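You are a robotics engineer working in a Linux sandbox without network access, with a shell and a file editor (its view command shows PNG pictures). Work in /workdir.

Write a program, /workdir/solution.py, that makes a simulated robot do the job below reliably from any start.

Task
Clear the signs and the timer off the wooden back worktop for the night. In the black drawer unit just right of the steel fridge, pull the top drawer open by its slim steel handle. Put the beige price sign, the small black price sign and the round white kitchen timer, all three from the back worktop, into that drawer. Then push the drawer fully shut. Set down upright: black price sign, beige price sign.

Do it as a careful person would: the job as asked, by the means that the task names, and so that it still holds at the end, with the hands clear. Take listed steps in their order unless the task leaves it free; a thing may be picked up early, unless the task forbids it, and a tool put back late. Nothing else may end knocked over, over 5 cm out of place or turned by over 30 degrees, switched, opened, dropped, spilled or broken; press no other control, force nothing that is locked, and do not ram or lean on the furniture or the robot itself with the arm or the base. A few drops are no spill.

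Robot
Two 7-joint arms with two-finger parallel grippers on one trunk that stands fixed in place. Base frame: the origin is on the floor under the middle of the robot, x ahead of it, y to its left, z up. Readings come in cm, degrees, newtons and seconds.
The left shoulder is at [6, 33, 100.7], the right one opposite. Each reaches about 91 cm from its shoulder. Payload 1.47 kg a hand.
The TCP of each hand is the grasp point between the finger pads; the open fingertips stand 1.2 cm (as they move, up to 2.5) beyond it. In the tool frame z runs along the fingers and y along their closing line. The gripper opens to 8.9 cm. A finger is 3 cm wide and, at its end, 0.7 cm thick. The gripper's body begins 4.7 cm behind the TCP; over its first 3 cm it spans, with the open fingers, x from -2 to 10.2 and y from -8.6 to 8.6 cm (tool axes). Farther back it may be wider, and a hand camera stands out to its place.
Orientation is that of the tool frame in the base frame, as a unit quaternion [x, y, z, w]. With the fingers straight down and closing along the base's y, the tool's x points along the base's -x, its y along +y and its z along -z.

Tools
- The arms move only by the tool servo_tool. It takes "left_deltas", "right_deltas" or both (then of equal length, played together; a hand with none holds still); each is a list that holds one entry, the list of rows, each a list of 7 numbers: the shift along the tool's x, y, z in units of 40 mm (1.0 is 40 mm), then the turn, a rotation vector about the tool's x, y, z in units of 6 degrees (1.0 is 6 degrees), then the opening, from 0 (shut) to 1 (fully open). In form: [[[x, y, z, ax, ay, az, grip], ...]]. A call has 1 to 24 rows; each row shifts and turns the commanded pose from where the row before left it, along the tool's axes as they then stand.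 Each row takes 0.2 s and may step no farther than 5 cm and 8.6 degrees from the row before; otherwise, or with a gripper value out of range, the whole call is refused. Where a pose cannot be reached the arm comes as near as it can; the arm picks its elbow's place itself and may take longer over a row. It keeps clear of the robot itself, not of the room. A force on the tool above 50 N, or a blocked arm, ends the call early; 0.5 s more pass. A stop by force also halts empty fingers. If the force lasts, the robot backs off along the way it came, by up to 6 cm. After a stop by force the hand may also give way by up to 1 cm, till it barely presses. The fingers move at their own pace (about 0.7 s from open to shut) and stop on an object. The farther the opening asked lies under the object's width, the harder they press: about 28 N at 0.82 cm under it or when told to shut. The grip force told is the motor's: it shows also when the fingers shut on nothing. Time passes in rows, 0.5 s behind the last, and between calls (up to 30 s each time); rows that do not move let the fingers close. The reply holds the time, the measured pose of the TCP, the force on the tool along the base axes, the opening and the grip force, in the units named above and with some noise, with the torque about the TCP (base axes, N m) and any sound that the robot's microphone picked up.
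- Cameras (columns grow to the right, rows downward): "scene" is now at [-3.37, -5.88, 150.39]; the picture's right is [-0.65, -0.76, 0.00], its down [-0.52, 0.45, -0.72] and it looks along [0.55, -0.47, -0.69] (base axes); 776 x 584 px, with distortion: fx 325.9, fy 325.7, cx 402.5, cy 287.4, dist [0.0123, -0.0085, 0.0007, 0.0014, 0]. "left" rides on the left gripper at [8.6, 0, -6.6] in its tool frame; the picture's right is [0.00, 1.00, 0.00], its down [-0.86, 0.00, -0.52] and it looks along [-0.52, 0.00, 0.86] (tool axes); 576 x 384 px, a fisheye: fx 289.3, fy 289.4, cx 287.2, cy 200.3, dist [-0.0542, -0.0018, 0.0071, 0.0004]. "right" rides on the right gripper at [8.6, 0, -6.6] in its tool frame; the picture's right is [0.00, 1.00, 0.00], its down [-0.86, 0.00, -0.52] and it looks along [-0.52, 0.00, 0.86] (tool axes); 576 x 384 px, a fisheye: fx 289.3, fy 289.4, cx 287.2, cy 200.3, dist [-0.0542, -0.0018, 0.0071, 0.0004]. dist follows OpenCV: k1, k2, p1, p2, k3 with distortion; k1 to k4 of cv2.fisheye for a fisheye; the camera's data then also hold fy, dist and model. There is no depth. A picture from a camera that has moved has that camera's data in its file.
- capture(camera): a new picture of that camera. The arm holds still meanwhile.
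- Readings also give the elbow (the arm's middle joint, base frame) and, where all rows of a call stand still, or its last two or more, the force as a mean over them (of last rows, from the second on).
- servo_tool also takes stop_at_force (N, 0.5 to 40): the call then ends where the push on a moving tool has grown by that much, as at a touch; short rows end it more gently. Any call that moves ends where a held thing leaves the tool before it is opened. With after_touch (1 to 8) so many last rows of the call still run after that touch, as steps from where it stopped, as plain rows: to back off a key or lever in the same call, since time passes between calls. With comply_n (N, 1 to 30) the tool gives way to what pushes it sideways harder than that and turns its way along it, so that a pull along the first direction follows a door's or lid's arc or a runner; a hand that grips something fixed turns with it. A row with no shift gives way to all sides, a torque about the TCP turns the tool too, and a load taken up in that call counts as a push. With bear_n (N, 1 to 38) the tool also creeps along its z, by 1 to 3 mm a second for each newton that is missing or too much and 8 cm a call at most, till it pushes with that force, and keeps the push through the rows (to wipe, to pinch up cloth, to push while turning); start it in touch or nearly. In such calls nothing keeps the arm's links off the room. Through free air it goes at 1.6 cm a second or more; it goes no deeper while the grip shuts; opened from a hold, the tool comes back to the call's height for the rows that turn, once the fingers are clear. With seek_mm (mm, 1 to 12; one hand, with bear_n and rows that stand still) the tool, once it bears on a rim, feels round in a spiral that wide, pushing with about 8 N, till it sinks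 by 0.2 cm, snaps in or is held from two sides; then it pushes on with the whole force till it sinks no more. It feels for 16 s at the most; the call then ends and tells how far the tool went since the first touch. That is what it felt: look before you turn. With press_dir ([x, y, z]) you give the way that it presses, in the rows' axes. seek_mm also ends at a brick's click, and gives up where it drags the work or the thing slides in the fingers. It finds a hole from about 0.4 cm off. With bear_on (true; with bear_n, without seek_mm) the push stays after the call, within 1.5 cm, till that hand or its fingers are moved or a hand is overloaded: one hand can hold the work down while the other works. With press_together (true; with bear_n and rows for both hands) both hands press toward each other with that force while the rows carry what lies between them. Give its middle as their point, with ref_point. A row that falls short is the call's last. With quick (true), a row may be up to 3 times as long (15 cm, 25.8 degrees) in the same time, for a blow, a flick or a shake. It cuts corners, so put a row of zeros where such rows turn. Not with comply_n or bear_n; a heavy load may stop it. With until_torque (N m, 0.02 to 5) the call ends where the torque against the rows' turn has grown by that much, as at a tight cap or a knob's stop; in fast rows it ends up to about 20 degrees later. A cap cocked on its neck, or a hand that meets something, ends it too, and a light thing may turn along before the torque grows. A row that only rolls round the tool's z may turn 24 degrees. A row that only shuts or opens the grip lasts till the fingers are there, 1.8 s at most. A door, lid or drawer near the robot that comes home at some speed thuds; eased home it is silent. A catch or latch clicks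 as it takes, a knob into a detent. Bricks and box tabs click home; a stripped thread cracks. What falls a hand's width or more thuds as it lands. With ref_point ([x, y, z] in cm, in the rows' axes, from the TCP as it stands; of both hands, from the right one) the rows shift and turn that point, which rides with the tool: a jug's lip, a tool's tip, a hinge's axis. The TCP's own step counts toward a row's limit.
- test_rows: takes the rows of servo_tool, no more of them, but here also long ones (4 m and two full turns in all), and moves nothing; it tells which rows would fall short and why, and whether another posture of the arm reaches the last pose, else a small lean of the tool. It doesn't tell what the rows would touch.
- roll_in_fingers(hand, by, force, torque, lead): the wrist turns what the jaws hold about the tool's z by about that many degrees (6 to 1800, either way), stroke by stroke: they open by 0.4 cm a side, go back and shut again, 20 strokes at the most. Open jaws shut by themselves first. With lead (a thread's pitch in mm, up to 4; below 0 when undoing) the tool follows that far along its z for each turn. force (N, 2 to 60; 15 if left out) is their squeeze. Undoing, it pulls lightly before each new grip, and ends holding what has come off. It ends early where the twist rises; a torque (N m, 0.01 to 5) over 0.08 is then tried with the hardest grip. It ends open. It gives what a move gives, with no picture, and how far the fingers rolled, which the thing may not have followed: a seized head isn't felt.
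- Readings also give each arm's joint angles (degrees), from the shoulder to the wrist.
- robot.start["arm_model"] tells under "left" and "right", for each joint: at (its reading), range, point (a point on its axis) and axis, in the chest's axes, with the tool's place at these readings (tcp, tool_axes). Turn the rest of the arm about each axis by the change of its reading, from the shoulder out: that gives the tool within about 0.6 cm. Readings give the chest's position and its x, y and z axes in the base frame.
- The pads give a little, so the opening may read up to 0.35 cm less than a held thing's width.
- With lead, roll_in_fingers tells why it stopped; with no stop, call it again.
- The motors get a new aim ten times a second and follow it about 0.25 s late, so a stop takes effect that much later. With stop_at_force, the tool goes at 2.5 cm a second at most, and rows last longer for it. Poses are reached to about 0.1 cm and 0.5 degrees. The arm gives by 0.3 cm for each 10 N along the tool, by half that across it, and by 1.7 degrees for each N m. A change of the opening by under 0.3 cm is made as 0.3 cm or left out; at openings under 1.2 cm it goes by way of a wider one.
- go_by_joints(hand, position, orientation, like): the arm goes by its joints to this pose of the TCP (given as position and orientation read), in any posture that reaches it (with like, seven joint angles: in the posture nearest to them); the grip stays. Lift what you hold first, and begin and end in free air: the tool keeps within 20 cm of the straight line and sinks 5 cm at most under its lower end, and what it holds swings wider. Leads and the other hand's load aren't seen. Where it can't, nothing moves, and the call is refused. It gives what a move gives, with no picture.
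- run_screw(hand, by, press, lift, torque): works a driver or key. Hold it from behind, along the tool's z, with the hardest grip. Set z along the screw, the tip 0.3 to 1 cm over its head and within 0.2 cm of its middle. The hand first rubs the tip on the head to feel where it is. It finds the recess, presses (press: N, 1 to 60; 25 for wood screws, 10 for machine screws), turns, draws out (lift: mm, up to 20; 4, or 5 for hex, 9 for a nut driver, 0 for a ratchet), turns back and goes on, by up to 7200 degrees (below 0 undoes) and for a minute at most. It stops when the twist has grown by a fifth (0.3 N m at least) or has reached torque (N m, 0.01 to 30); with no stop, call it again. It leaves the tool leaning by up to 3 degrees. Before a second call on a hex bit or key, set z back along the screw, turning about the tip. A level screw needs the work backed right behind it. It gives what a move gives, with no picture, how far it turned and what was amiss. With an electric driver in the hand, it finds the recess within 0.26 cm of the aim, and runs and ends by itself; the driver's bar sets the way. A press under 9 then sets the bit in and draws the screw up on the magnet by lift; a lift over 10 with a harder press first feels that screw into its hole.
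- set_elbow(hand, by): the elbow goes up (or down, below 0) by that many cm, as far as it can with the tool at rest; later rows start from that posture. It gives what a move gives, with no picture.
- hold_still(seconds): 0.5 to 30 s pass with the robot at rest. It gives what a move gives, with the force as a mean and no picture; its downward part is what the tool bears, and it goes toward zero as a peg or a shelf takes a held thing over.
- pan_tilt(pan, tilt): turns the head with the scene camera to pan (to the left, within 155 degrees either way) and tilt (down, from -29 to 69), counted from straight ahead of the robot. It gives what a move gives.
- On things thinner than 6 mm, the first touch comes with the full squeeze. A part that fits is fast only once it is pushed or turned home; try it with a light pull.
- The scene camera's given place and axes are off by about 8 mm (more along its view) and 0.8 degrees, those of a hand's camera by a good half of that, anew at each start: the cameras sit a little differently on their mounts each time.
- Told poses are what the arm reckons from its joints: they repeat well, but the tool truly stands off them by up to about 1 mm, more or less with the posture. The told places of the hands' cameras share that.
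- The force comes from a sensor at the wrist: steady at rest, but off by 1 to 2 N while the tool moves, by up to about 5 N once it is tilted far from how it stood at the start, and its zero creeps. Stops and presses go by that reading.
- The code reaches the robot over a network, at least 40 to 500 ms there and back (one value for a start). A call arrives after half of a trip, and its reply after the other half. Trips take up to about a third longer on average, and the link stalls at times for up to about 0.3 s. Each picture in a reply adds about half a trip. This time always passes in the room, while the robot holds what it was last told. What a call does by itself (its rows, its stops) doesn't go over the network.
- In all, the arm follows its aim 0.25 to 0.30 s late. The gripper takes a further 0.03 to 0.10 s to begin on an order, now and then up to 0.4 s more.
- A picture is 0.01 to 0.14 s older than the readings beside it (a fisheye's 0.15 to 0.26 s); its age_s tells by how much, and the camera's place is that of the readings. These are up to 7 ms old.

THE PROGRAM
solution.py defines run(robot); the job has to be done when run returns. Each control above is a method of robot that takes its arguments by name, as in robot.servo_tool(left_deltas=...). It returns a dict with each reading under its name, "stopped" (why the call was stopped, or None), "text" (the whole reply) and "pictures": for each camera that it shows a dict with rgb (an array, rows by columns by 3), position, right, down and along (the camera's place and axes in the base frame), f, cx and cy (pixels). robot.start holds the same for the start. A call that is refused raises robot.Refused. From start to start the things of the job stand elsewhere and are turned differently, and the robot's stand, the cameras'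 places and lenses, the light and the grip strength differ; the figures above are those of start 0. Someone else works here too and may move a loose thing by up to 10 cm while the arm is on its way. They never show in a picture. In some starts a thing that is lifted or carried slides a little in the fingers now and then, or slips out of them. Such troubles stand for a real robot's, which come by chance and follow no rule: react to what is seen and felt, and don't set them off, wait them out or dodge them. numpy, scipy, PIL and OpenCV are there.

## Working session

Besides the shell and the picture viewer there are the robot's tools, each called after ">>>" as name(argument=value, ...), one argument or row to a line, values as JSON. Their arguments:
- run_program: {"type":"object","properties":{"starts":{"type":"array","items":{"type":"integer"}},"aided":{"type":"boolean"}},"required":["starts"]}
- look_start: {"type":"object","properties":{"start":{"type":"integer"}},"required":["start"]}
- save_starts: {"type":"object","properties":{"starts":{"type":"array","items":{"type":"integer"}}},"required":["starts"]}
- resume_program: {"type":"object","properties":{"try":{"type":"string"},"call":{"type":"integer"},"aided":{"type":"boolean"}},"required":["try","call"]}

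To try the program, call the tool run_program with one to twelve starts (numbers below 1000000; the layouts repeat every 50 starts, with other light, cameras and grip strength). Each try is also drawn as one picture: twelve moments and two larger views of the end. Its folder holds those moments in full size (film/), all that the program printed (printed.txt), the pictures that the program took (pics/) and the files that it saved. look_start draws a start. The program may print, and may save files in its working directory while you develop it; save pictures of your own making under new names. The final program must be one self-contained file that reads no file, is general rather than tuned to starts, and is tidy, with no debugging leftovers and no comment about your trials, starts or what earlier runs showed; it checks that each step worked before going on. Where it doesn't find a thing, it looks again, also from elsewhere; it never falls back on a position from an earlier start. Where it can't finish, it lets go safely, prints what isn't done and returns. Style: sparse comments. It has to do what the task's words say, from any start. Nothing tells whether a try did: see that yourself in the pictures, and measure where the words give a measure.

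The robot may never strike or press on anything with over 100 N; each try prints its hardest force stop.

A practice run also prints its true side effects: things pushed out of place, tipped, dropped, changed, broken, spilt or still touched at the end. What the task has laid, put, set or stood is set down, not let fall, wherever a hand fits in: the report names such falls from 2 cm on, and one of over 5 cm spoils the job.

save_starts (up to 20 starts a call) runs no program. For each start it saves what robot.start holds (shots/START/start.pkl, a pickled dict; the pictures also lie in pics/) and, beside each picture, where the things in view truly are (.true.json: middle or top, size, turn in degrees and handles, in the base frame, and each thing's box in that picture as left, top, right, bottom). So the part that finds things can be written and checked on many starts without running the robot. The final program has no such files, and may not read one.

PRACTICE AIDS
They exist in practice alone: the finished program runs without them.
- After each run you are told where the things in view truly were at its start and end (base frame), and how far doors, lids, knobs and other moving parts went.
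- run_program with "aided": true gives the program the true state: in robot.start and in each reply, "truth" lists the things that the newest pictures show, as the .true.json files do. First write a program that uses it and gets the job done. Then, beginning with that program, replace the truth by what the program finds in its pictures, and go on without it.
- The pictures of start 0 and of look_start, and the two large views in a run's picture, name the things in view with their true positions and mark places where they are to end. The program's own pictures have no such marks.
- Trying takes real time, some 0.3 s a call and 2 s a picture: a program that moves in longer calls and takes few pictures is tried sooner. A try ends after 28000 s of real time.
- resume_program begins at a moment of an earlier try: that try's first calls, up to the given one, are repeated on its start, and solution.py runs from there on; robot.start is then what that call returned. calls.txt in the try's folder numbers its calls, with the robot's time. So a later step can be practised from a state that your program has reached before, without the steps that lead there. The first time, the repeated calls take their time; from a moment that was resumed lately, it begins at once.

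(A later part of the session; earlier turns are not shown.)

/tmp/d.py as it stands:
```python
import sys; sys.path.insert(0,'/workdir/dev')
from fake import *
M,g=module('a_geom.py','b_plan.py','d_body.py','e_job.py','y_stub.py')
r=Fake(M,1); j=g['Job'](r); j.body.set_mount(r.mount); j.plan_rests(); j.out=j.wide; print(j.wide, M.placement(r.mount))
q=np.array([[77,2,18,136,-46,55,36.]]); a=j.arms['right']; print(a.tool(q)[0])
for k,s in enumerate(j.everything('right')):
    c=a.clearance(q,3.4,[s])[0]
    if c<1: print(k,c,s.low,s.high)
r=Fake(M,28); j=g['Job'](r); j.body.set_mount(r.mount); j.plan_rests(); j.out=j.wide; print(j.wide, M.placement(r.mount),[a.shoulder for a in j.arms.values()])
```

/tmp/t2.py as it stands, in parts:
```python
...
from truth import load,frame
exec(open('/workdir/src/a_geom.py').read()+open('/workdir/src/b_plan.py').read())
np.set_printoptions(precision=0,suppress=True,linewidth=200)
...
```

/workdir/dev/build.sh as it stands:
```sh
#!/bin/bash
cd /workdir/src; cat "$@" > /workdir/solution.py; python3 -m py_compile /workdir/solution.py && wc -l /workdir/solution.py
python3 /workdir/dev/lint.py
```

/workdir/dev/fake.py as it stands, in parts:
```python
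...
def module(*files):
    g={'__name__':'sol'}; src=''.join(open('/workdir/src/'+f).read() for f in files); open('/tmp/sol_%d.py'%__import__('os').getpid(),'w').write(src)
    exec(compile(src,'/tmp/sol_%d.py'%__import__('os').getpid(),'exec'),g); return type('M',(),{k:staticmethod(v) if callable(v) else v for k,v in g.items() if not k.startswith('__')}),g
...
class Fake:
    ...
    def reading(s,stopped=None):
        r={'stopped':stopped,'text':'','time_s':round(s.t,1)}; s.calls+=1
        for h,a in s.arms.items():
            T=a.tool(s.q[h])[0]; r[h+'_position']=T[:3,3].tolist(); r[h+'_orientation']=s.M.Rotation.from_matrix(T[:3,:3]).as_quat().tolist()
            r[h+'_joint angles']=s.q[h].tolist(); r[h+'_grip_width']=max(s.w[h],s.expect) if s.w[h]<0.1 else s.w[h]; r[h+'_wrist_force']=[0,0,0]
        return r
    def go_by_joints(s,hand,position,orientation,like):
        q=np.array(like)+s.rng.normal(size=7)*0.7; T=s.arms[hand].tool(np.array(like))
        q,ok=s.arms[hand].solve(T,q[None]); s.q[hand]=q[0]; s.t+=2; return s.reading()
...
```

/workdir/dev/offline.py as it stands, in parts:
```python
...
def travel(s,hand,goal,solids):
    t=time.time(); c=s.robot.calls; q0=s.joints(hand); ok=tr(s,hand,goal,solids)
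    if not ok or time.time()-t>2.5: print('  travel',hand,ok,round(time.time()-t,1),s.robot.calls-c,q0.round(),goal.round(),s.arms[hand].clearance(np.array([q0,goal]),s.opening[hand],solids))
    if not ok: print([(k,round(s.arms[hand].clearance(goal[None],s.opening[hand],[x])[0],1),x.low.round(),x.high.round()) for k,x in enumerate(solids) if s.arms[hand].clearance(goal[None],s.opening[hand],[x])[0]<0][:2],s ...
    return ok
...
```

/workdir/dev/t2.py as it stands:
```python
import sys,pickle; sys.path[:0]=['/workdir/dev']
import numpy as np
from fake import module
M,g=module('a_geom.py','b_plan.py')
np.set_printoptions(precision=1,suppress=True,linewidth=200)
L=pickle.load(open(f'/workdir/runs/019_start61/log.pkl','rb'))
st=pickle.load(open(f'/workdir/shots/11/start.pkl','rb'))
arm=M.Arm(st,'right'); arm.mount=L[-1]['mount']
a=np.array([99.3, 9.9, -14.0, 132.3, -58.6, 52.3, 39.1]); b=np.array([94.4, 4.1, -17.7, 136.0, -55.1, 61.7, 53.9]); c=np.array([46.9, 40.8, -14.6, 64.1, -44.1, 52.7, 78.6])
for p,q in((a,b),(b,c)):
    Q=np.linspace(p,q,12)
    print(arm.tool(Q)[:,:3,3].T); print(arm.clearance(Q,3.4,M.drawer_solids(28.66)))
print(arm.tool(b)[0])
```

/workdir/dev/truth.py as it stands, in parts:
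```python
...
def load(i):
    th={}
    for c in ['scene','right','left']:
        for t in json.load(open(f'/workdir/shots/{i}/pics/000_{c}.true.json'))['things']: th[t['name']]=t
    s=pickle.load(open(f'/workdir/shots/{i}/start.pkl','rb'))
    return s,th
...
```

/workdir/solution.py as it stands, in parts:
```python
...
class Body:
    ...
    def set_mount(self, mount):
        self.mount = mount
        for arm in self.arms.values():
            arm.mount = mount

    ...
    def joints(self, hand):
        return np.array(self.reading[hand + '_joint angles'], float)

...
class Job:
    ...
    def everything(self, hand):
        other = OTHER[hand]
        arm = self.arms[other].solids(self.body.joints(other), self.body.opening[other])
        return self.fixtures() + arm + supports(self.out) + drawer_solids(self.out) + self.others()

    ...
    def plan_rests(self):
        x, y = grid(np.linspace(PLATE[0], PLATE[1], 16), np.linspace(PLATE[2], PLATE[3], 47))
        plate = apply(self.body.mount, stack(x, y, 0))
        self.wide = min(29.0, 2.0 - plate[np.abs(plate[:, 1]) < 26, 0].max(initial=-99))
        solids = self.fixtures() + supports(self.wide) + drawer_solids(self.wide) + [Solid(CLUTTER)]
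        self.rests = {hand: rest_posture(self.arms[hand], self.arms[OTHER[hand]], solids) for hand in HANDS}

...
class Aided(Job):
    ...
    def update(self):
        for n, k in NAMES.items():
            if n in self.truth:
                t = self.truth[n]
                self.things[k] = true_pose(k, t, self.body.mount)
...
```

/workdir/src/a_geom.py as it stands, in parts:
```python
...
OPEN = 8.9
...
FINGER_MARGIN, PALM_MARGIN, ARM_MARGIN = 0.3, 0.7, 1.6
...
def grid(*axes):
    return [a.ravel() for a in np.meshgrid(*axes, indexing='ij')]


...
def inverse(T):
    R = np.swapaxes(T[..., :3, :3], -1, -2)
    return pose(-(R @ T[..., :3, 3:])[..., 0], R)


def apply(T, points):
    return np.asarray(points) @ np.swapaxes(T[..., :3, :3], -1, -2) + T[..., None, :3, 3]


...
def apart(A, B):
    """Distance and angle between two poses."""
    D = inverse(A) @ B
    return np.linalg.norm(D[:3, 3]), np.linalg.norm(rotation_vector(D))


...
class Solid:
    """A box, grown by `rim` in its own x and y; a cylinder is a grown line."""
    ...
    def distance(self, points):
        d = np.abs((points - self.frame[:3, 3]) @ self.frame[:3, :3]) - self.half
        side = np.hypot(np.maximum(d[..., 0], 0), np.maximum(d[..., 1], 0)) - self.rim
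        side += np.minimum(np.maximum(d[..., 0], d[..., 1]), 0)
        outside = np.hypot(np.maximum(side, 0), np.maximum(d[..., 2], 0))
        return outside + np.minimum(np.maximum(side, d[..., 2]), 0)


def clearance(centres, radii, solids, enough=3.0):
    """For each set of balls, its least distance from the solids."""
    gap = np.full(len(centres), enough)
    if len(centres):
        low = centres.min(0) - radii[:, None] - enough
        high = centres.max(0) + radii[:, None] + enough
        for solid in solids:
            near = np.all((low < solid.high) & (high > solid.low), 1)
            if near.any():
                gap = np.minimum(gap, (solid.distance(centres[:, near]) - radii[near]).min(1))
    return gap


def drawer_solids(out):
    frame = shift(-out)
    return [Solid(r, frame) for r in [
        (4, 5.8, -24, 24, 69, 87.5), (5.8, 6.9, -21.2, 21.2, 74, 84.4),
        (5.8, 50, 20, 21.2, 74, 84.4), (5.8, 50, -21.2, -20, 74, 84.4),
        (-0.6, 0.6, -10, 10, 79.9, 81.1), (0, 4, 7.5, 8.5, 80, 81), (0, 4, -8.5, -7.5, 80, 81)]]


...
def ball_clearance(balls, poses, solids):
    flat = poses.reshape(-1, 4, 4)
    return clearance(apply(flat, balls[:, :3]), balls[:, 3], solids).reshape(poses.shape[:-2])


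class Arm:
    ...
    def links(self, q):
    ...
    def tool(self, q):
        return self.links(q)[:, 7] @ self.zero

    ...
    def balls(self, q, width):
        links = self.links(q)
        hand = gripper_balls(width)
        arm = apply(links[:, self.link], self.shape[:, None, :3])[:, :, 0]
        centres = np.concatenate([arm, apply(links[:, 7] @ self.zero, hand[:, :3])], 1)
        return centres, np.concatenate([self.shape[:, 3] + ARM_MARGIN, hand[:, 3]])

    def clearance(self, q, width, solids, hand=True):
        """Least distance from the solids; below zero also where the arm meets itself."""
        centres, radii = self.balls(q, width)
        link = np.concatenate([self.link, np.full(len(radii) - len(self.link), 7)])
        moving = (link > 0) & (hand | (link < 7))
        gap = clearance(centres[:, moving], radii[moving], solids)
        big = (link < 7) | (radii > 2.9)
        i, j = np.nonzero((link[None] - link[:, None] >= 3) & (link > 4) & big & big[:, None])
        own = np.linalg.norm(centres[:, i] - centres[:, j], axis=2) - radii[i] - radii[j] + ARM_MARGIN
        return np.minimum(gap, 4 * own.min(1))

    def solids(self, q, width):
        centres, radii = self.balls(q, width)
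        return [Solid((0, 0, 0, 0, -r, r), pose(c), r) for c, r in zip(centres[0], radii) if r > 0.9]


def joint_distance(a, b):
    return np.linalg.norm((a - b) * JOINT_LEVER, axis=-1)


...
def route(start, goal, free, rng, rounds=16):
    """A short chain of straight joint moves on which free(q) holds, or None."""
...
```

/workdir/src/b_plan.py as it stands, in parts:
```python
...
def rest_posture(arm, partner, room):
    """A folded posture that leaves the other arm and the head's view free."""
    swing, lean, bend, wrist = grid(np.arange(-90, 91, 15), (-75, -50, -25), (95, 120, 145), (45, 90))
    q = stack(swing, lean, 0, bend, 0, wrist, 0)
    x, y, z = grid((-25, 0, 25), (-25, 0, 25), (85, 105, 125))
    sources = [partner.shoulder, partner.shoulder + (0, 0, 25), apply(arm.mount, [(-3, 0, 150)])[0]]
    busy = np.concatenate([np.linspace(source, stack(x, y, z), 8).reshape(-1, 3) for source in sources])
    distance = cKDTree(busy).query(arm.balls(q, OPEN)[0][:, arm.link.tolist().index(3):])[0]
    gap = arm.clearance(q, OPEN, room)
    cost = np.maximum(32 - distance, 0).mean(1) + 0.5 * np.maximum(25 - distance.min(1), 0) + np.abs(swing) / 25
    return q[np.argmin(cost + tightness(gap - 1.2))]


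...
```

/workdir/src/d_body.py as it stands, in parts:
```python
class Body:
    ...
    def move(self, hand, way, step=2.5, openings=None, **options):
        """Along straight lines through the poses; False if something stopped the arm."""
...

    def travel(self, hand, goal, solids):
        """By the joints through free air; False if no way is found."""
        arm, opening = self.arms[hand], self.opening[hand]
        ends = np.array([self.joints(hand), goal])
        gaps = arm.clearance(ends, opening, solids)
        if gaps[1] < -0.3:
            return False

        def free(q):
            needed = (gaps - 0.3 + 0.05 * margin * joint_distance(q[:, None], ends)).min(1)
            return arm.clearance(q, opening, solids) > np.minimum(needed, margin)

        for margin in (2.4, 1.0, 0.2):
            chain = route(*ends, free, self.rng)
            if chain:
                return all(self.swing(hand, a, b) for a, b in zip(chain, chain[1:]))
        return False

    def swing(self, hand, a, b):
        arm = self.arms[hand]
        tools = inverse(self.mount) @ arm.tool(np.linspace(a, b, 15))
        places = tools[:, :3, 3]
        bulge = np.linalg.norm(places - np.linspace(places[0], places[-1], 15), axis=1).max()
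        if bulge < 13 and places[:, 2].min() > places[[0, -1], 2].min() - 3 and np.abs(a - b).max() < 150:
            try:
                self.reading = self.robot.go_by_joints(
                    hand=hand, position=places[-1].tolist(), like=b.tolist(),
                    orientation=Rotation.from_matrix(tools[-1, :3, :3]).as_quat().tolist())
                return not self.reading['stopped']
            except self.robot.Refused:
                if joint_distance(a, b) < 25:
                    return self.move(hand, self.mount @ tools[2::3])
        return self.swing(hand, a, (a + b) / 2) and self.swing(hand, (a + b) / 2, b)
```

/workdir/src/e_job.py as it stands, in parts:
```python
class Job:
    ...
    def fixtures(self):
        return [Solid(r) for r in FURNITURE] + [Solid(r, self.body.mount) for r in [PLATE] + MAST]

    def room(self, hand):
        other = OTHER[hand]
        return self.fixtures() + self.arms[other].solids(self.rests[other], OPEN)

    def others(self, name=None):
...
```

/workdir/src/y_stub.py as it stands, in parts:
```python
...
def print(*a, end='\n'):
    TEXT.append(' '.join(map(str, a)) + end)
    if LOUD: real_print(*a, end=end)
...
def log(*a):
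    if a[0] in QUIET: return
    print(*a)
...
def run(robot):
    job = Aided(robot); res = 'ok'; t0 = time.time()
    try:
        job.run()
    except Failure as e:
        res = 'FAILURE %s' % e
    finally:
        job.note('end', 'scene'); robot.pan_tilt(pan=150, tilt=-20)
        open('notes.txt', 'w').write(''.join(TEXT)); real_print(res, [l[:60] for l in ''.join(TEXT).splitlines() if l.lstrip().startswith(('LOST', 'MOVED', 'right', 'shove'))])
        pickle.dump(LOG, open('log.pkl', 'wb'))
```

```bash
cd /workdir; python3 - <<'E'
import re
p='/workdir/src/a_geom.py'; s=open(p).read()
old=s[s.index('def clearance(centres'):s.index('def drawer_solids')]
new='''def gaps(centres, radii, solids, enough=3.0):
    """For each set of balls, its distance from each solid."""
    gap = np.full((len(centres), len(solids) + 1), enough)
    if len(centres):
        low = centres.min(0) - radii[:, None] - enough
        high = centres.max(0) + radii[:, None] + enough
        for i, solid in enumerate(solids):
            near = np.all((low < solid.high) & (high > solid.low), 1)
            if near.any():
                gap[:, i] = np.minimum((solid.distance(centres[:, near]) - radii[near]).min(1), enough)
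    return gap


'''
s=s.replace(old,new)
s=s.replace("    return clearance(apply(flat, balls[:, :3]), balls[:, 3], solids).reshape(poses.shape[:-2])","    return gaps(apply(flat, balls[:, :3]), balls[:, 3], solids).min(1).reshape(poses.shape[:-2])")
old=s[s.index('    def clearance(self, q'):s.index('    def solids(self, q')]
new='''    def gaps(self, q, width, solids, hand=True):
        """The distance from each solid and, last, from the arm itself."""
        centres, radii = self.balls(q, width)
        link = np.concatenate([self.link, np.full(len(radii) - len(self.link), 7)])
        moving = (link > 0) & (hand | (link < 7))
        gap = gaps(centres[:, moving], radii[moving], solids)
        big = (link < 7) | (radii > 2.9)
        i, j = np.nonzero((link[None] - link[:, None] >= 3) & (link > 4) & big & big[:, None])
        own = np.linalg.norm(centres[:, i] - centres[:, j], axis=2) - radii[i] - radii[j] + ARM_MARGIN
        gap[:, -1] = np.minimum(gap[:, -1], 4 * own.min(1))
        return gap

    def clearance(self, q, width, solids, hand=True):
        return self.gaps(q, width, solids, hand).min(1)

'''
s=s.replace(old,new)
open(p,'w').write(s)
p='/workdir/src/d_body.py'; s=open(p).read()
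s=s.replace('''        gaps = arm.clearance(ends, opening, solids)
        if gaps[1] < -0.3:
            return False

        def free(q):
            needed = (gaps - 0.3 + 0.05 * margin * joint_distance(q[:, None], ends)).min(1)
            return arm.clearance(q, opening, solids) > np.minimum(needed, margin)
''','''        at_ends = arm.gaps(ends, opening, solids)
        if at_ends[1].min() < -0.3:
            return False

        def free(q):
            needed = (at_ends - 0.3 + 0.05 * margin * joint_distance(q[:, None], ends)[..., None]).min(1)
            return np.all(arm.gaps(q, opening, solids) > np.minimum(needed, margin), 1)
''')
open(p,'w').write(s)
E
grep -n "[^._]clearance(" src/*.py
cat > dev/t3.py <<'E'
exec(open('/workdir/dev/t2.py').read().split('for p,q in')[0])
sol=[M.Solid(r) for r in M.FURNITURE]+[M.Solid(r,arm.mount) for r in [M.PLATE]+M.MAST]
print(arm.gaps(a[None],3.4,sol))
E
python3 dev/t3.py; cat dev/all.sh; cat dev/offline.py
```

```text
src/a_geom.py:349:    def clearance(self, q, width, solids, hand=True):
[[3. 3. 3. 3. 3. 3. 3. 3. 3. 3. 3. 3. 3. 3. 3. 3. 3. 3. 3. 3. 3.]]
export OMP_NUM_THREADS=1 OPENBLAS_NUM_THREADS=1; (python3 dev/offline.py $(seq 0 14) > /tmp/o1.txt 2>&1 &  python3 dev/offline.py $(seq 15 29) > /tmp/o2.txt 2>&1; wait); cat /tmp/o1.txt /tmp/o2.txt | grep -v "^  plan" | cut -c1-190 | paste -sd' ' | sed 's/start/\nstart/g; s/  */ /g'
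from fake import *
M,g=module('a_geom.py','b_plan.py','d_body.py','e_job.py','y_stub.py')
class Off(g['Aided']):
    def note(s,label,cam):
        r=s.body.robot
        if label=='handle': r.expect=1.17
        if label.startswith('pre '): r.expect=M.GRIP_WIDTHS[label[4:]]
    def keep(s,*a): pass
    def take(s,r): s.truth=dict(s.body.robot.th)
    def update(s):
        if not s.things: super().update()
    def measure_drawer(s,hand): s.out=max(s.out,0) if s.out>1.5 else 0
tr=M.Body.travel
def travel(s,hand,goal,solids):
    t=time.time(); c=s.robot.calls; q0=s.joints(hand); ok=tr(s,hand,goal,solids)
    if not ok or time.time()-t>2.5: print('  travel',hand,ok,round(time.time()-t,1),s.robot.calls-c,q0.round(),goal.round(),s.arms[hand].clearance(np.array([q0,goal]),s.opening[hand],solids))
    if not ok: print([(k,round(s.arms[hand].clearance(goal[None],s.opening[hand],[x])[0],1),x.low.round(),x.high.round()) for k,x in enumerate(solids) if s.arms[hand].clearance(goal[None],s.opening[hand],[x])[0]<0][:2],s.opening)
    return ok
g['Body'].travel=travel
g['LOUD']=True
g['log']=lambda *a: print(' ',*a) if a[0]=='plan' else None
for i in map(int,sys.argv[1:]):
    r=Fake(M,i); j=Off(r); t=time.time(); print('start',i)
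    try: j.run()
    except M.Failure as e: print('  FAILURE',e)
    print('  done',round(time.time()-t),'s; sim',round(r.t),'calls',r.calls,'short',getattr(r,'short',0),flush=True)
```

```bash
cd /workdir; cat > dev/t3.py <<'E'
exec(open('/workdir/dev/t2.py').read().split('for p,q in')[0])
from fake import Fake
for src in ('/workdir/runs/019_start61/solution.py',):
    G={'__name__':'x'}; exec(open(src).read(),G)
    r=Fake(M,11); j=G['Aided'](r); j.truth=dict(L[-3]['known']); j.body.set_mount(arm.mount); j.out=28.66; j.update(); j.plan_rests()
    j.body.reading=dict(L[-3]['reading']); print(L[-3]['label'])
    j.body.opening['right']=3.4
    sol=j.everything('right'); A=j.arms['right']
    print(A.clearance(np.array([a,b,c]),3.4,sol))
    for k,s in enumerate(sol):
        g_=A.clearance(np.array([a,b,c]),3.4,[s])
        if g_.min()<2.9: print(k,g_,s.low,s.high)
    print(j.body.joints('left'), j.rests['left'])
E
python3 dev/t3.py
```

```text
let go
[-2.6 -0.1  3. ]
30 [2.1 3.  3. ] [-52.3   3.9  99.5] [-38.7  17.5 113.1]
31 [1.6 3.  3. ] [-57.3   3.6 100.9] [-44.1  16.8 114.1]
32 [-0.6  3.   3. ] [-58.4   1.4 102.8] [-45.2  14.6 116. ]
33 [-2.5  1.9  3. ] [-59.5  -0.8 104.7] [-46.3  12.4 117.9]
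34 [-2.6  1.1  3. ] [-60.7  -2.9 106.5] [-47.5  10.3 119.7]
35 [0.5 2.7 3. ] [-61.2  -4.5 110.9] [-48.2   8.5 123.9]
36 [1.3 3.  3. ] [-61.4  -5.4 114. ] [-48.4   7.6 127. ]
37 [2.2 3.  3. ] [-61.6  -6.2 117.1] [-48.6   6.8 130.1]
91 [ 3.  -0.1  3. ] [-24.7 -24.   69. ] [-22.9  24.   87.5]
[-78.8 -51.5 -33.7  89.4  97.4  97.3 -37.6] [  0. -75.   0.  95.   0.  45.   0.]
```

```bash
cd /workdir; cat > dev/t4.py <<'E'
import sys,pickle,glob; sys.path[:0]=['/workdir/dev']
import numpy as np
from fake import module,Fake
M,g=module('a_geom.py','b_plan.py','d_body.py','e_job.py')
np.set_printoptions(precision=0,suppress=True,linewidth=200)
for f in sorted(glob.glob('/workdir/runs/019*/log.pkl')):
    n=int(f.split('start')[1].split('/')[0]); L=pickle.load(open(f,'rb'))
    j=M.Job(Fake(M,n%50)); j.body.set_mount(L[-1]['mount']); j.plan_rests()
    out=[]
    for e in L[3:]:
        for h in M.HANDS:
            q=np.array(e['reading'][h+'_joint angles']); A=j.arms[h]
            d,ang=M.apart(A.tool(q)[0],A.tool(j.rests[h])[0])
            if d<2: out.append((h[0],int(np.abs(q-j.rests[h]).max())))
    print(n,j.rests['left'],j.rests['right'],' '.join(f'{a}{b}' for a,b in out))
E
python3 dev/t4.py
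```

```text
53 [  0. -75.   0.  95.   0.  45.   0.] [  0. -75.   0.  95.   0.  45.   0.] l88 r88 l88 r122 r122 r122 r122 r122 r122 l98 l98 l98 l98
56 [  0. -75.   0.  95.   0.  45.   0.] [  0. -50.   0.  95.   0.  45.   0.] l88 r0 l88 r0 r0 l97 l97 l97 l97 l97 l97 l97 l97
57 [  0. -75.   0.  95.   0.  45.   0.] [  0. -75.   0.  95.   0.  45.   0.] l88 r0 r0 r0 r0 l97 l97 l97 l97 r122 r122 r121 r121
58 [  0. -75.   0.  95.   0.  45.   0.] [  0. -75.   0.  95.   0.  45.   0.] l88 r88 r88 r88 r87 l89 r88 l88 l88 l88 l88 r97 r97
59 [  0. -50.   0.  95.   0.  45.   0.] [ 15. -75.   0.  95.   0.  45.   0.] l0 r69 r69 r69 l0 l0 r69 r69 r69 r69 r69 r69 r69
60 [  0. -75.   0.  95.   0.  45.   0.] [  0. -75.   0.  95.   0.  45.   0.] l88 r88 l88 r97 r97 r97 r97 l89 r88 l97 l97 l97 l97
61 [  0. -75.   0.  95.   0.  45.   0.] [  0. -75.   0.  95.   0.  45.   0.] l88 r88 l88 r97 r97 r97 r97 l88 r88 l97 l97 l97 l97
62 [  0. -75.   0.  95.   0.  45.   0.] [  0. -75.   0.  95.   0.  45.   0.] l88 r88 l88 r122 r122 l98 l98 l98 r97 l98 l98 l98 l98
64 [  0. -75.   0.  95.   0.  45.   0.] [  0. -75.   0.  95.   0.  45.   0.] l88 r88 l88 r122 r122 l98 l98 l98 r97 l98 l98 r97 r97
72 [  0. -50.   0.  95.   0.  45.   0.] [  0. -75.   0.  95.   0.  45.   0.] l0 r88 l0 l0 l0 l0 r55 r55 r55 l0 l0 l0 l0
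73 [  0. -75.   0.  95.   0.  45.   0.] [  0. -75.   0.  95.   0.  45.   0.] l55 r55 r55 r55 r55 r55 r55 r55 r55 l88 l88 r88 r88
78 [  0. -50.   0.  95.   0.  45.   0.] [ 15. -75.   0.  95.   0.  45.   0.] l0 r86 l0 r146 r146 l0 r85 r85 r85 r85 r85 l0 l0
```

```bash
cd /workdir; cat > dev/t4.py <<'E'
import sys,pickle,glob; sys.path[:0]=['/workdir/dev']
import numpy as np
from fake import module,Fake
M,g=module('a_geom.py','b_plan.py','d_body.py','e_job.py')
np.set_printoptions(precision=0,suppress=True,linewidth=200)
st=pickle.load(open(f'/workdir/shots/11/start.pkl','rb'))
print(st['arm_model']['right']['range'])
A=M.Arm(st,'right'); print(A.axes.round(2)); print(A.points)
for q in ([0,-75,0,95,0,45,0],[0,-50,0,95,0,45,0],[15,-75,0,95,0,45,0],[78.8,-51.5,33.7,89.4,-97.4,97.3,37.6]):
    q=np.array(q,float); l=A.links(q); print(q, M.apply(l[:,1:],A.points[:,None])[0,:,0].tolist() and M.apply(l[:,1:],A.points[:,None])[0,[1,3,5],0].round().tolist(), A.tool(q)[0,:3,3], A.tool(q)[0,:3,2].round(2).tolist())
for f in sorted(glob.glob('/workdir/runs/019*/log.pkl'))[:6]:
    L=pickle.load(open(f,'rb'))
    for e in L[3:7]: print(f[-12:-8],np.array(e['reading']['left_joint angles']),np.array(e['reading']['right_joint angles']))
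E
python3 dev/t4.py
```

```text
[[-175.0, 175.0], [-116.0, 118.0], [-175.0, 175.0], [-3.0, 181.0], [-175.0, 175.0], [-95.0, 178.0], [-175.0, 175.0]]
[[ 0.  0.  1.]
 [ 0.  1.  0.]
 [ 0. -0.  1.]
 [ 0.  1.  0.]
 [ 0. -0.  1.]
 [ 0.  1.  0.]
 [-0. -0.  1.]]
[[  6. -33. 101.]
 [  6. -33. 101.]
 [  6. -33. 130.]
 [ 11. -33. 130.]
 [  3. -33. 164.]
 [  3. -33. 164.]
 [ -4. -33. 174.]]
[  0. -75.   0.  95.   0.  45.   0.] [[6.0, -33.0, 101.0], [-21.0, -33.0, 113.0], [-17.0, -33.0, 148.0]] [  3. -33. 165.] [0.91, -0.0, 0.42]
[  0. -50.   0.  95.   0.  45.   0.] [[6.0, -33.0, 101.0], [-13.0, -33.0, 124.0], [6.0, -33.0, 153.0]] [ 30. -33. 161.] [1.0, -0.0, 0.0]
[ 15. -75.   0.  95.   0.  45.   0.] [[6.0, -33.0, 101.0], [-20.0, -40.0, 113.0], [-16.0, -39.0, 148.0]] [  3. -34. 165.] [0.88, 0.23, 0.42]
[ 79. -52.  34.  89. -97.  97.  38.] [[6.0, -33.0, 101.0], [-1.0, -52.0, 122.0], [-17.0, -37.0, 150.0]] [  3. -33. 166.] [0.91, -0.0, 0.42]
rt53 [ 70. -56.  31.  89. -88.  89.  38.] [ 70. -56.  31.  89. -88.  89.  38.]
rt53 [ 70. -56.  31.  89. -88.  89.  38.] [  66.   12.   13.  139. -108.   66.  117.]
rt53 [  8. -38. -12. 149. -10.  12.  29.] [ 105.  -39.   36.   91. -122.  117.   31.]
rt53 [  8.   1.   4. 104. -30.  33.  41.] [ 105.  -39.   36.   91. -122.  117.   31.]
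rt56 [ 69. -56.  31.  89. -88.  89.  38.] [ -0. -50.   0.  95.   0.  45.  -0.]
rt56 [ 69. -56.  31.  89. -88.  89.  38.] [ 81.  34. -13. 141.  39. -67. -30.]
rt56 [  8. -26. -15. 140.  12.  10.   5.] [  0. -50.   0.  95.  -0.  45.   0.]
rt56 [  8.  10.  -3.  95. -21.  31.  29.] [  0. -50.   0.  95.  -0.  45.   0.]
rt57 [ 70. -56.  31.  90. -88.  89.  38.] [  0. -75.   0.  95.   0.  45.  -0.]
rt57 [102.  10.  -9. 147. -83.  81. 156.] [  0. -75.   0.  95.   0.  45.  -0.]
rt57 [ 21. -37.  -8. 140.   2.  27.  -9.] [  0. -75.   0.  95.   0.  45.  -0.]
rt57 [ 18.  -2.   3. 107. -11.  31.  -5.] [ -0. -75.   0.  95.   0.  45.  -0.]
rt58 [ 70. -56.  31.  90. -88.  89.  38.] [ 69. -56.  31.  89. -88.  89.  38.]
rt58 [102.  14. -11. 142. -70.  86. 156.] [ 69. -56.  31.  89. -88.  89.  38.]
rt58 [ 20. -40. -21. 140.   7.  31. -26.] [ 69. -56.  31.  89. -88.  89.  38.]
rt58 [ 23.  -8. -12. 114.   0.  30. -23.] [ 69. -56.  31.  89. -88.  89.  38.]
rt59 [ -0. -50.  -0.  95.   0.  45.  -0.] [-36. -64. -23.  90.  70.  73. -35.]
rt59 [ 39.  35.  13. 139. -10. -68. -39.] [-36. -64. -23.  90.  70.  73. -35.]
rt59 [38. 24.  1. 85. 19. 16.  4.] [-36. -65. -23.  90.  70.  73. -35.]
rt59 [ -0. -50.   0.  95.  -0.  45.   0.] [ -8.  -2.   4. 107. -10.  32.  -6.]
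rt60 [ 70. -56.  31.  89. -88.  89.  38.] [ 70. -56.  31.  89. -88.  89.  38.]
rt60 [ 70. -56.  31.  89. -88.  89.  38.] [  66.   12.   13.  139. -109.   66.  118.]
rt60 [  8. -38. -12. 149. -10.  12.  29.] [-79. -52. -34.  90.  98.  98. -38.]
rt60 [  8.   1.   4. 104. -30.  33.  41.] [-79. -52. -34.  90.  98.  98. -38.]
```

```bash
cd /workdir; python3 - <<'E'
p='/workdir/src/b_plan.py'; s=open(p).read()
s=s.replace("grid(np.arange(-90, 91, 15), (-75, -50, -25), (95, 120, 145), (45, 90))","grid(np.arange(-90, 91, 15), (-50, -25), (70, 95, 120, 145), (0, 45, 90))")
open(p,'w').write(s)
p='/workdir/src/d_body.py'; s=open(p).read()
old=s[s.index('    def travel('):]
new='''    def travel(self, hand, goal, solids):
        """By the joints through free air; False if no way is found."""
        for _ in range(3):
            chain = self.joint_route(hand, goal, solids)
            if not chain:
                return False
            if all(self.swing(hand, a, b) for a, b in zip(chain, chain[1:])):
                return True
        return False

    def joint_route(self, hand, goal, solids):
        arm, opening = self.arms[hand], self.opening[hand]
        ends = np.array([self.joints(hand), goal])
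        at_ends = arm.gaps(ends, opening, solids)

        def free(q):
            needed = (at_ends - 0.3 + 0.05 * margin * joint_distance(q[:, None], ends)[..., None]).min(1)
            return np.all(arm.gaps(q, opening, solids) > np.minimum(needed, margin), 1)

        for margin in (2.4, 1.0, 0.2):
            chain = at_ends[1].min() > -0.3 and route(*ends, free, self.rng)
            if chain:
                return chain
        return None

    def swing(self, hand, a, b):
        """One straight move of the joints; False if the arm stops or ends in another posture."""
        tools = inverse(self.mount) @ self.arms[hand].tool(np.linspace(a, b, 15))
        places = tools[:, :3, 3]
        bulge = np.linalg.norm(places - np.linspace(places[0], places[-1], 15), axis=1).max()
        if bulge < 13 and places[:, 2].min() > places[[0, -1], 2].min() - 3 and np.abs(a - b).max() < 150:
            try:
                self.reading = self.robot.go_by_joints(
                    hand=hand, position=places[-1].tolist(), like=b.tolist(),
                    orientation=Rotation.from_matrix(tools[-1, :3, :3]).as_quat().tolist())
                if np.abs(self.joints(hand) - b).max() > 8: log('POSTURE', hand, a.round(), b.round(), self.joints(hand).round(), self.reading['stopped'])
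                return not self.reading['stopped'] and np.abs(self.joints(hand) - b).max() < 25
            except self.robot.Refused as e:
                log('REFUSED', hand, a.round(), b.round(), str(e)[:150])
                if joint_distance(a, b) < 25:
                    return self.move(hand, self.mount @ tools[2::3])
        return self.swing(hand, a, (a + b) / 2) and self.swing(hand, (a + b) / 2, b)
'''
s=s.replace(old,new); open(p,'w').write(s)
p='/workdir/src/e_job.py'; s=open(p).read()
s=s.replace("""        return self.fixtures() + self.arms[other].solids(self.rests[other], OPEN)
""","""        q = self.body.joints(other) if other in self.parked else self.rests[other]
        return self.fixtures() + self.arms[other].solids(q, OPEN)
""")
open(p,'w').write(s)
p='/workdir/src/y_stub.py'; s=open(p).read()
s=s.replace("('LOST', 'MOVED', 'right', 'shove')","('LOST', 'MOVED', 'right', 'shove', 'POSTURE', 'REFUSED')")
open(p,'w').write(s)
E
python3 dev/t4.py >/dev/null; sed -i 's/if not ok: print(\[(k,round.*$//' dev/offline.py; time bash dev/all.sh; dev/build.sh a_geom.py b_plan.py d_body.py e_job.py y_stub.py
```

```text
start 0 done 18 s; sim 273 calls 138 short 0 
start 1 done 33 s; sim 287 calls 143 short 0 
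start 2 done 19 s; sim 312 calls 155 short 0 
start 3 done 15 s; sim 285 calls 144 short 0 
start 4 done 45 s; sim 281 calls 142 short 0 
start 5 done 30 s; sim 319 calls 159 short 0 
start 6 done 27 s; sim 312 calls 154 short 0 
start 7 done 28 s; sim 274 calls 137 short 0 
start 8 done 20 s; sim 283 calls 143 short 0 
start 9 done 27 s; sim 266 calls 134 short 0 
start 10 done 32 s; sim 299 calls 151 short 0 
start 11 done 16 s; sim 278 calls 140 short 0 
start 12 done 27 s; sim 299 calls 152 short 0 
start 13 done 23 s; sim 284 calls 142 short 0 
start 14 done 20 s; sim 320 calls 161 short 0 
start 15 done 19 s; sim 320 calls 162 short 0 
start 16 done 20 s; sim 293 calls 148 short 0 
start 17 done 21 s; sim 268 calls 136 short 0 
start 18 done 28 s; sim 249 calls 126 short 0 
start 19 done 16 s; sim 266 calls 134 short 0 
start 20 done 22 s; sim 286 calls 145 short 0 
start 21 done 17 s; sim 261 calls 132 short 0 
start 22 done 27 s; sim 288 calls 146 short 0 
start 23 travel right True 3.0 3 [ 28. 32. 79. 125. -55. 90. -131.] [ 0. -50. 0. 70. 0. 45. 0.] [0.9 3. ] done 30 s; sim 270 calls 135 short 0 
start 24 done 36 s; sim 302 calls 151 short 0 
start 25 done 15 s; sim 311 calls 158 short 0 
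start 26 done 43 s; sim 317 calls 157 short 0 
start 27 done 27 s; sim 304 calls 152 short 0 
start 28 done 31 s; sim 271 calls 135 short 0 
start 29 done 18 s; sim 313 calls 158 short 0
1208 /workdir/solution.py
real	6m31.818s
user	9m49.331s
sys	0m31.056s
```

>>> run_program(
  starts=[61],
  aided=true,
)

```text
start 61: the program ran to its end; ended at 385 s after 196 calls; force stops 0; side effects: none; picture: runs/021_start61/film.png
truly, at the start (base frame, cm): top right back counter drawer middle [78.6, 14.0, 78.8], slid to 3.0 (shut 0.0, open 47.5); kitchen timer middle [66.1, -15.1, 92.7], turned 137.0 degrees; price sign middle [74.3, 19.1, 93.9], turned 175.0 degrees; beige price sign middle [82.4, -1.5, 95.0], turned 116.0 degrees; dial middle [66.1, -15.1, 95.8], turned to 0.0 degrees (shut 0.0, open 355.0); oven door middle [60.1, -41.0, 122.9], turned to 0.0 degrees (shut 0.0, open 88.0)
truly, at the end (base frame, cm): top right back counter drawer middle [81.6, 14.0, 78.8], slid to 0.0 (shut 0.0, open 47.5); kitchen timer middle [78.3, 1.2, 78.5], turned 134.0 degrees; price sign middle [71.5, 5.9, 79.6], turned -121.0 degrees; beige price sign middle [72.5, 24.2, 80.8], turned -76.0 degrees
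truly, parts that move: top right back counter drawer slides from 0 (shut) to 475 (open) mm: 30 at the start, -0 to 287.4 on the way, 0 at the end; dial turns from 0 (shut) to 355 (open) degrees: 0 at the start, 0 to 0.1 on the way, 0.1 at the end; oven door turns from 0 (shut) to 88 (open) degrees: 0 at the start, 0 to 0 on the way, 0 at the end; oven time dial turns from 0 (shut) to 180 (open) degrees: 0 at the start, 0 to 0 on the way, 0 at the end; right espresso machine steam knob turns from 0 (shut) to 90 (open) degrees: 0 at the start, 0 to 0 on the way, 0 at the end; coffee grinder speed dial turns from 0 (shut) to 120 (open) degrees: 0 at the start, 0 to 0 on the way, 0 at the end; oven power switch turns from -9 (shut) to 9 (open) degrees: 9 at the start, 9 to 9 on the way, 9 at the end; second right back counter drawer slides from 0 (shut) to 475 (open) mm: 0 at the start, 0 to 0 on the way, 0 at the end
ok ['POSTURE right [ 28. -20.   4.  90. -18.  26. -48.] [  0. -50', 'POSTURE left [  2. -24.   4.  87. -15.  39.  20.] [  0. -50.', 'POSTURE right [ 13. -22.   7.  88. -11.   6.  11.] [  0. -50', 'POSTURE right [ -3. -32.  21. 119.  -9. -14.  11.] [ -5. -24', '   MOVED beige price sign [82.4, -1.5, 95.0] 116.0 -> [81.9,', 'POSTURE left [ 42. -10. -31.  86.   0.  69.  59.] [  0. -50.', 'POSTURE right [  4. -11.  19.  94.  -1.  10. -13.] [  0. -50', '   MOVED price sign [74.3, 19.1, 93.9] 175.0 -> [74.2, 18.8,', 'POSTURE left [ 22. -18.  -1.  86.  -4.  64.  51.] [  0. -50.', '   MOVED kitchen timer [66.1, -15.1, 92.7] 137.0 -> [65.9, -', 'POSTURE left [ 27. -19.   4.  93. -25.  56.  60.] [  0. -50.', 'POSTURE right [ 59. -12.   1. 112. -40.  19.  14.] [ 74.   3', 'POSTURE right [ 26. -16.   2.  79. -22.   5. -39.] [  0. -50']
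```

```bash
cd /workdir; cut -c1-200 runs/021_start61/notes.txt
```

```text
POSTURE right [ 28. -20.   4.  90. -18.  26. -48.] [  0. -50.   0.  70.   0.   0.   0.] [ 27. -48.   5.  62. -74.  14.  46.] None
POSTURE left [  2. -24.   4.  87. -15.  39.  20.] [  0. -50.   0.  70.   0.  45.   0.] [-15. -50.  -4.  70.  24.  47. -12.] None
POSTURE right [ 13. -22.   7.  88. -11.   6.  11.] [  0. -50.   0.  70.   0.   0.   0.] [-15. -49.   1.  65.  52.   6. -38.] None
POSTURE right [ -3. -32.  21. 119.  -9. -14.  11.] [ -5. -24.  25. 149.  -8. -12.  18.] [ -4. -24.  26. 149.   2. -12.   9.] None
stroke [ 4.3  0.2 -0.1] 1.16
drawer felt 28.76 true 28.74
   look beige sign t 108.7 [ 25.4 -15.5  95. ] in hand [-1.9  1.3 14.5] yaw 116.0 tilt 0 [91.0, 99.1]
   look beige sign t 110.5 [ 25.4 -15.5  95. ] in hand [-1.6  1.2 14.4] yaw 116.0 tilt 0 [91.0, 99.1]
plan beige sign left 1.6 4.6 pitch 51.0 [0. 0.] 3.1 [-15.2  10.   76.8 -75. ]
   pre beige sign t 120.3 [ 25.4 -15.5  95. ] in hand [ 0.2  0.9 13. ] yaw 116.0 tilt 0 [91.0, 99.1]
   near beige sign t 122.1 [ 25.4 -15.5  95. ] in hand [0.1 1.  8. ] yaw 116.0 tilt 0 [91.0, 99.1]
pinch 0.31 [ 0.   0.3 -0.3]
   MOVED beige price sign [82.4, -1.5, 95.0] 116.0 -> [81.9, -1.6, 95.0] 116.0 0
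   pinch beige sign t 126.5 [ 24.9 -15.6  95. ] in hand [3.4 1.4 3.6] yaw 116.0 tilt 0 [91.0, 99.1]
   lift beige sign t 128.4 [ 25.  -15.6  96.7] in hand [3.4 1.4 3.6] yaw 116.0 tilt 0 [92.7, 100.8]
   above beige sign t 136.7 [-13.4  10.   97.1] in hand [3.3 1.  3.2] yaw -75.0 tilt 0 [93.0, 101.2]
lowered [0.  0.  2.9] [-0.1  0.5  0.2] [-0.2  0.1 -0.8] None
down [ 0.1 -0.  -0.2] [0.6 0.8 4. ]
   put beige sign t 154.8 [-13.2  10.2  80.8] in hand [-4.3  3.5 13.3] yaw -76.0 tilt 0 [76.7, 84.8]
POSTURE left [ 42. -10. -31.  86.   0.  69.  59.] [  0. -50.   0.  70.   0.  45.   0.] [-37. -47. -11.  67.  55.  58. -24.] None
   look beige sign t 168.2 [-13.2  10.2  80.8] in hand [-2.1 -0.1 20.8] yaw -76.0 tilt 0 [76.7, 84.8]
   look beige sign t 173.1 [-13.2  10.2  80.8] in hand [-0.8  1.7 16.2] yaw -76.0 tilt 0 [76.7, 84.8]
   look black sign t 182.2 [17.3  5.1 93.9] in hand [-2.5  1.  16.2] yaw 175.0 tilt 0 [91.0, 96.7]
   look black sign t 192.6 [17.3  5.1 93.9] in hand [-2.6  0.7 15.5] yaw 175.0 tilt 0 [91.0, 96.7]
plan black sign left 1.7 4.6 pitch 70.0 [0. 0.] 2.3 [ -15.2   -7.5   76.8 -120. ]
POSTURE right [  4. -11.  19.  94.  -1.  10. -13.] [  0. -50.   0.  70.   0.   0.   0.] [-53. -44. -19.  62. 107.  33. -46.] None
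   pre black sign t 211.2 [17.3  5.1 93.9] in hand [-1.5  0.4 12.2] yaw 175.0 tilt 0 [91.0, 96.7]
   near black sign t 212.9 [17.3  5.1 93.9] in hand [-1.5  0.3  7.2] yaw 175.0 tilt 0 [91.0, 96.7]
pinch 0.27 [-0.2  0.2 -0.6]
   MOVED price sign [74.3, 19.1, 93.9] 175.0 -> [74.2, 18.8, 93.9] 174.0 0
   pinch black sign t 217.3 [17.2  4.8 93.9] in hand [-0.4  0.6  1.7] yaw 174.0 tilt 0 [91.0, 96.8]
   lift black sign t 219.2 [17.3  4.7 95.7] in hand [-0.4  0.6  1.7] yaw 174.0 tilt 0 [92.8, 98.6]
   above black sign t 227.3 [-14.2  -8.1  95.4] in hand [-0.5  0.3  2.2] yaw -121.0 tilt 2 [92.4, 98.4]
lowered [0.1 0.  3. ] [-0.1 -0.2 -0.4] [ 0.1  0.  -0.7] None
down [ 0.1 -0.   0.5] [-1.3  1.3  6.4]
   put black sign t 241.3 [-14.3  -8.1  79.6] in hand [-3.1  3.8 14.3] yaw -121.0 tilt 0 [76.7, 82.5]
POSTURE left [ 22. -18.  -1.  86.  -4.  64.  51.] [  0. -50.   0.  70.   0.  45.   0.] [-37. -47. -11.  67.  55.  58. -24.] None
   look black sign t 255.5 [-14.3  -8.1  79.6] in hand [-3.4 -0.3 21.6] yaw -121.0 tilt 0 [76.7, 82.5]
   look black sign t 258.6 [-14.3  -8.1  79.6] in hand [-1.6  0.8 16.7] yaw -121.0 tilt 0 [76.7, 82.5]
   look timer t 261.0 [  9.1 -29.1  92.7] in hand [-3.2  0.  16.7] yaw 137.0 tilt 0 [91.0, 94.4]
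   look timer t 264.4 [  9.1 -29.1  92.7] in hand [-7.6  0.2 26.9] yaw 137.0 tilt 0 [91.0, 94.4]
plan timer left 1.9 8.9 pitch 60.0 [0. 0.] 1.6 [ -7.2 -12.5  76.8 135. ]
   pre timer t 276.7 [  9.1 -29.1  92.7] in hand [-3.6  0.  12.4] yaw 137.0 tilt 0 [91.0, 94.4]
   near timer t 278.6 [  9.1 -29.1  92.7] in hand [-3.5  0.   7.4] yaw 137.0 tilt 0 [91.0, 94.4]
pinch 6.19 [-0.3 -1.3  1.3]
   MOVED kitchen timer [66.1, -15.1, 92.7] 137.0 -> [65.9, -15.4, 92.7] 136.0 0
   pinch timer t 284.3 [  8.9 -29.4  92.7] in hand [-0.8  0.3  2.7] yaw 136.0 tilt 0 [91.0, 94.5]
   lift timer t 286.0 [  8.9 -29.3  94.3] in hand [-0.8  0.3  2.7] yaw 136.0 tilt 0 [92.6, 96.1]
   above timer t 291.8 [ -7.4 -12.8  94.5] in hand [-0.7  0.3  2.6] yaw 134.0 tilt 0 [92.8, 96.3]
lowered [-0.1  0.1  3.1] [-0.1 -0.2 -0.1] [-0.3  0.2 -2.5] None
down [ 0. -0. -0.] [-0.9 -1.6  5.4]
   put timer t 309.4 [ -7.5 -12.8  78.5] in hand [-7.1  0.3 13.7] yaw 134.0 tilt 0 [76.7, 80.2]
   look timer t 313.2 [ -7.5 -12.8  78.5] in hand [-2.8 -0.2 17.1] yaw 134.0 tilt 0 [76.7, 80.2]
   look timer t 315.2 [ -7.5 -12.8  78.5] in hand [-3. -0. 17.] yaw 134.0 tilt 0 [76.7, 80.2]
POSTURE left [ 27. -19.   4.  93. -25.  56.  60.] [  0. -50.   0.  70.   0.  45.   0.] [-37. -46. -11.  66.  55.  58. -24.] None
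POSTURE right [ 59. -12.   1. 112. -40.  19.  14.] [ 74.   3.  -4. 138. -56.  24.  26.] [ 57.   3.  13. 139. -58.  25.  28.] None
stroke [-4.  -3.5  2.7] 1.16
drawer felt 4.92 true 4.91
stroke [ 9.   1.8 -0.2] 1.12
home [-13.6  -8.6   5.4] 1.12
drawer felt 0.02 true 0.0
POSTURE right [ 26. -16.   2.  79. -22.   5. -39.] [  0. -50.   0.  70.   0.   0.   0.] [-53. -44. -18.  62. 107.  32. -46.] None
```

```bash
cd /workdir; python3 - <<'E'
p='/workdir/src/b_plan.py'; s=open(p).read()
s=s.replace("(-50, -25), (70, 95, 120, 145), (0, 45, 90))","(-50, -25), (95, 120, 145), (45, 90))")
open(p,'w').write(s)
p='/workdir/src/d_body.py'; s=open(p).read()
s=s.replace("""        tools = inverse(self.mount) @ self.arms[hand].tool(np.linspace(a, b, 15))
""","""        arm = self.arms[hand]
        tools = inverse(self.mount) @ arm.tool(np.linspace(a, b, 15))
""")
s=s.replace("""                if np.abs(self.joints(hand) - b).max() > 8: log('POSTURE', hand, a.round(), b.round(), self.joints(hand).round(), self.reading['stopped'])
                return not self.reading['stopped'] and np.abs(self.joints(hand) - b).max() < 25
""","""                wanted, got = arm.balls(np.array([b, self.joints(hand)]), 0)[0]
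                if np.abs(wanted - got).max() > 2.5: log('POSTURE', hand, np.abs(wanted - got).max().round(), a.round(), b.round(), self.joints(hand).round(), self.reading['stopped'])
                return not self.reading['stopped'] and np.abs(wanted - got).max() < 4
""")
open(p,'w').write(s)
E
dev/build.sh a_geom.py b_plan.py d_body.py e_job.py y_stub.py
cat > dev/sheet.py <<'E'
import sys,pickle,cv2,numpy as np
L=pickle.load(open(f'/workdir/runs/{sys.argv[1]}/log.pkl','rb')); keys=sys.argv[2].split(','); cols=int(sys.argv[3]) if len(sys.argv)>3 else 3
ims=[]
for i,e in enumerate(L):
    if any(e['label'].startswith(k) for k in keys) and e['cam']!='scene':
        im=cv2.imdecode(e['pic']['png'],1)[:,:,::-1].copy(); cv2.putText(im,f"{i} {e['label']}",(5,375),0,0.6,(0,255,255),2); ims.append(im)
while len(ims)%cols: ims.append(ims[0]*0)
cv2.imwrite('/tmp/sheet.png',np.vstack([np.hstack(ims[i:i+cols]) for i in range(0,len(ims),cols)]))
E
python3 dev/sheet.py 021_start61 look 3
```

```text
1210 /workdir/solution.py
```

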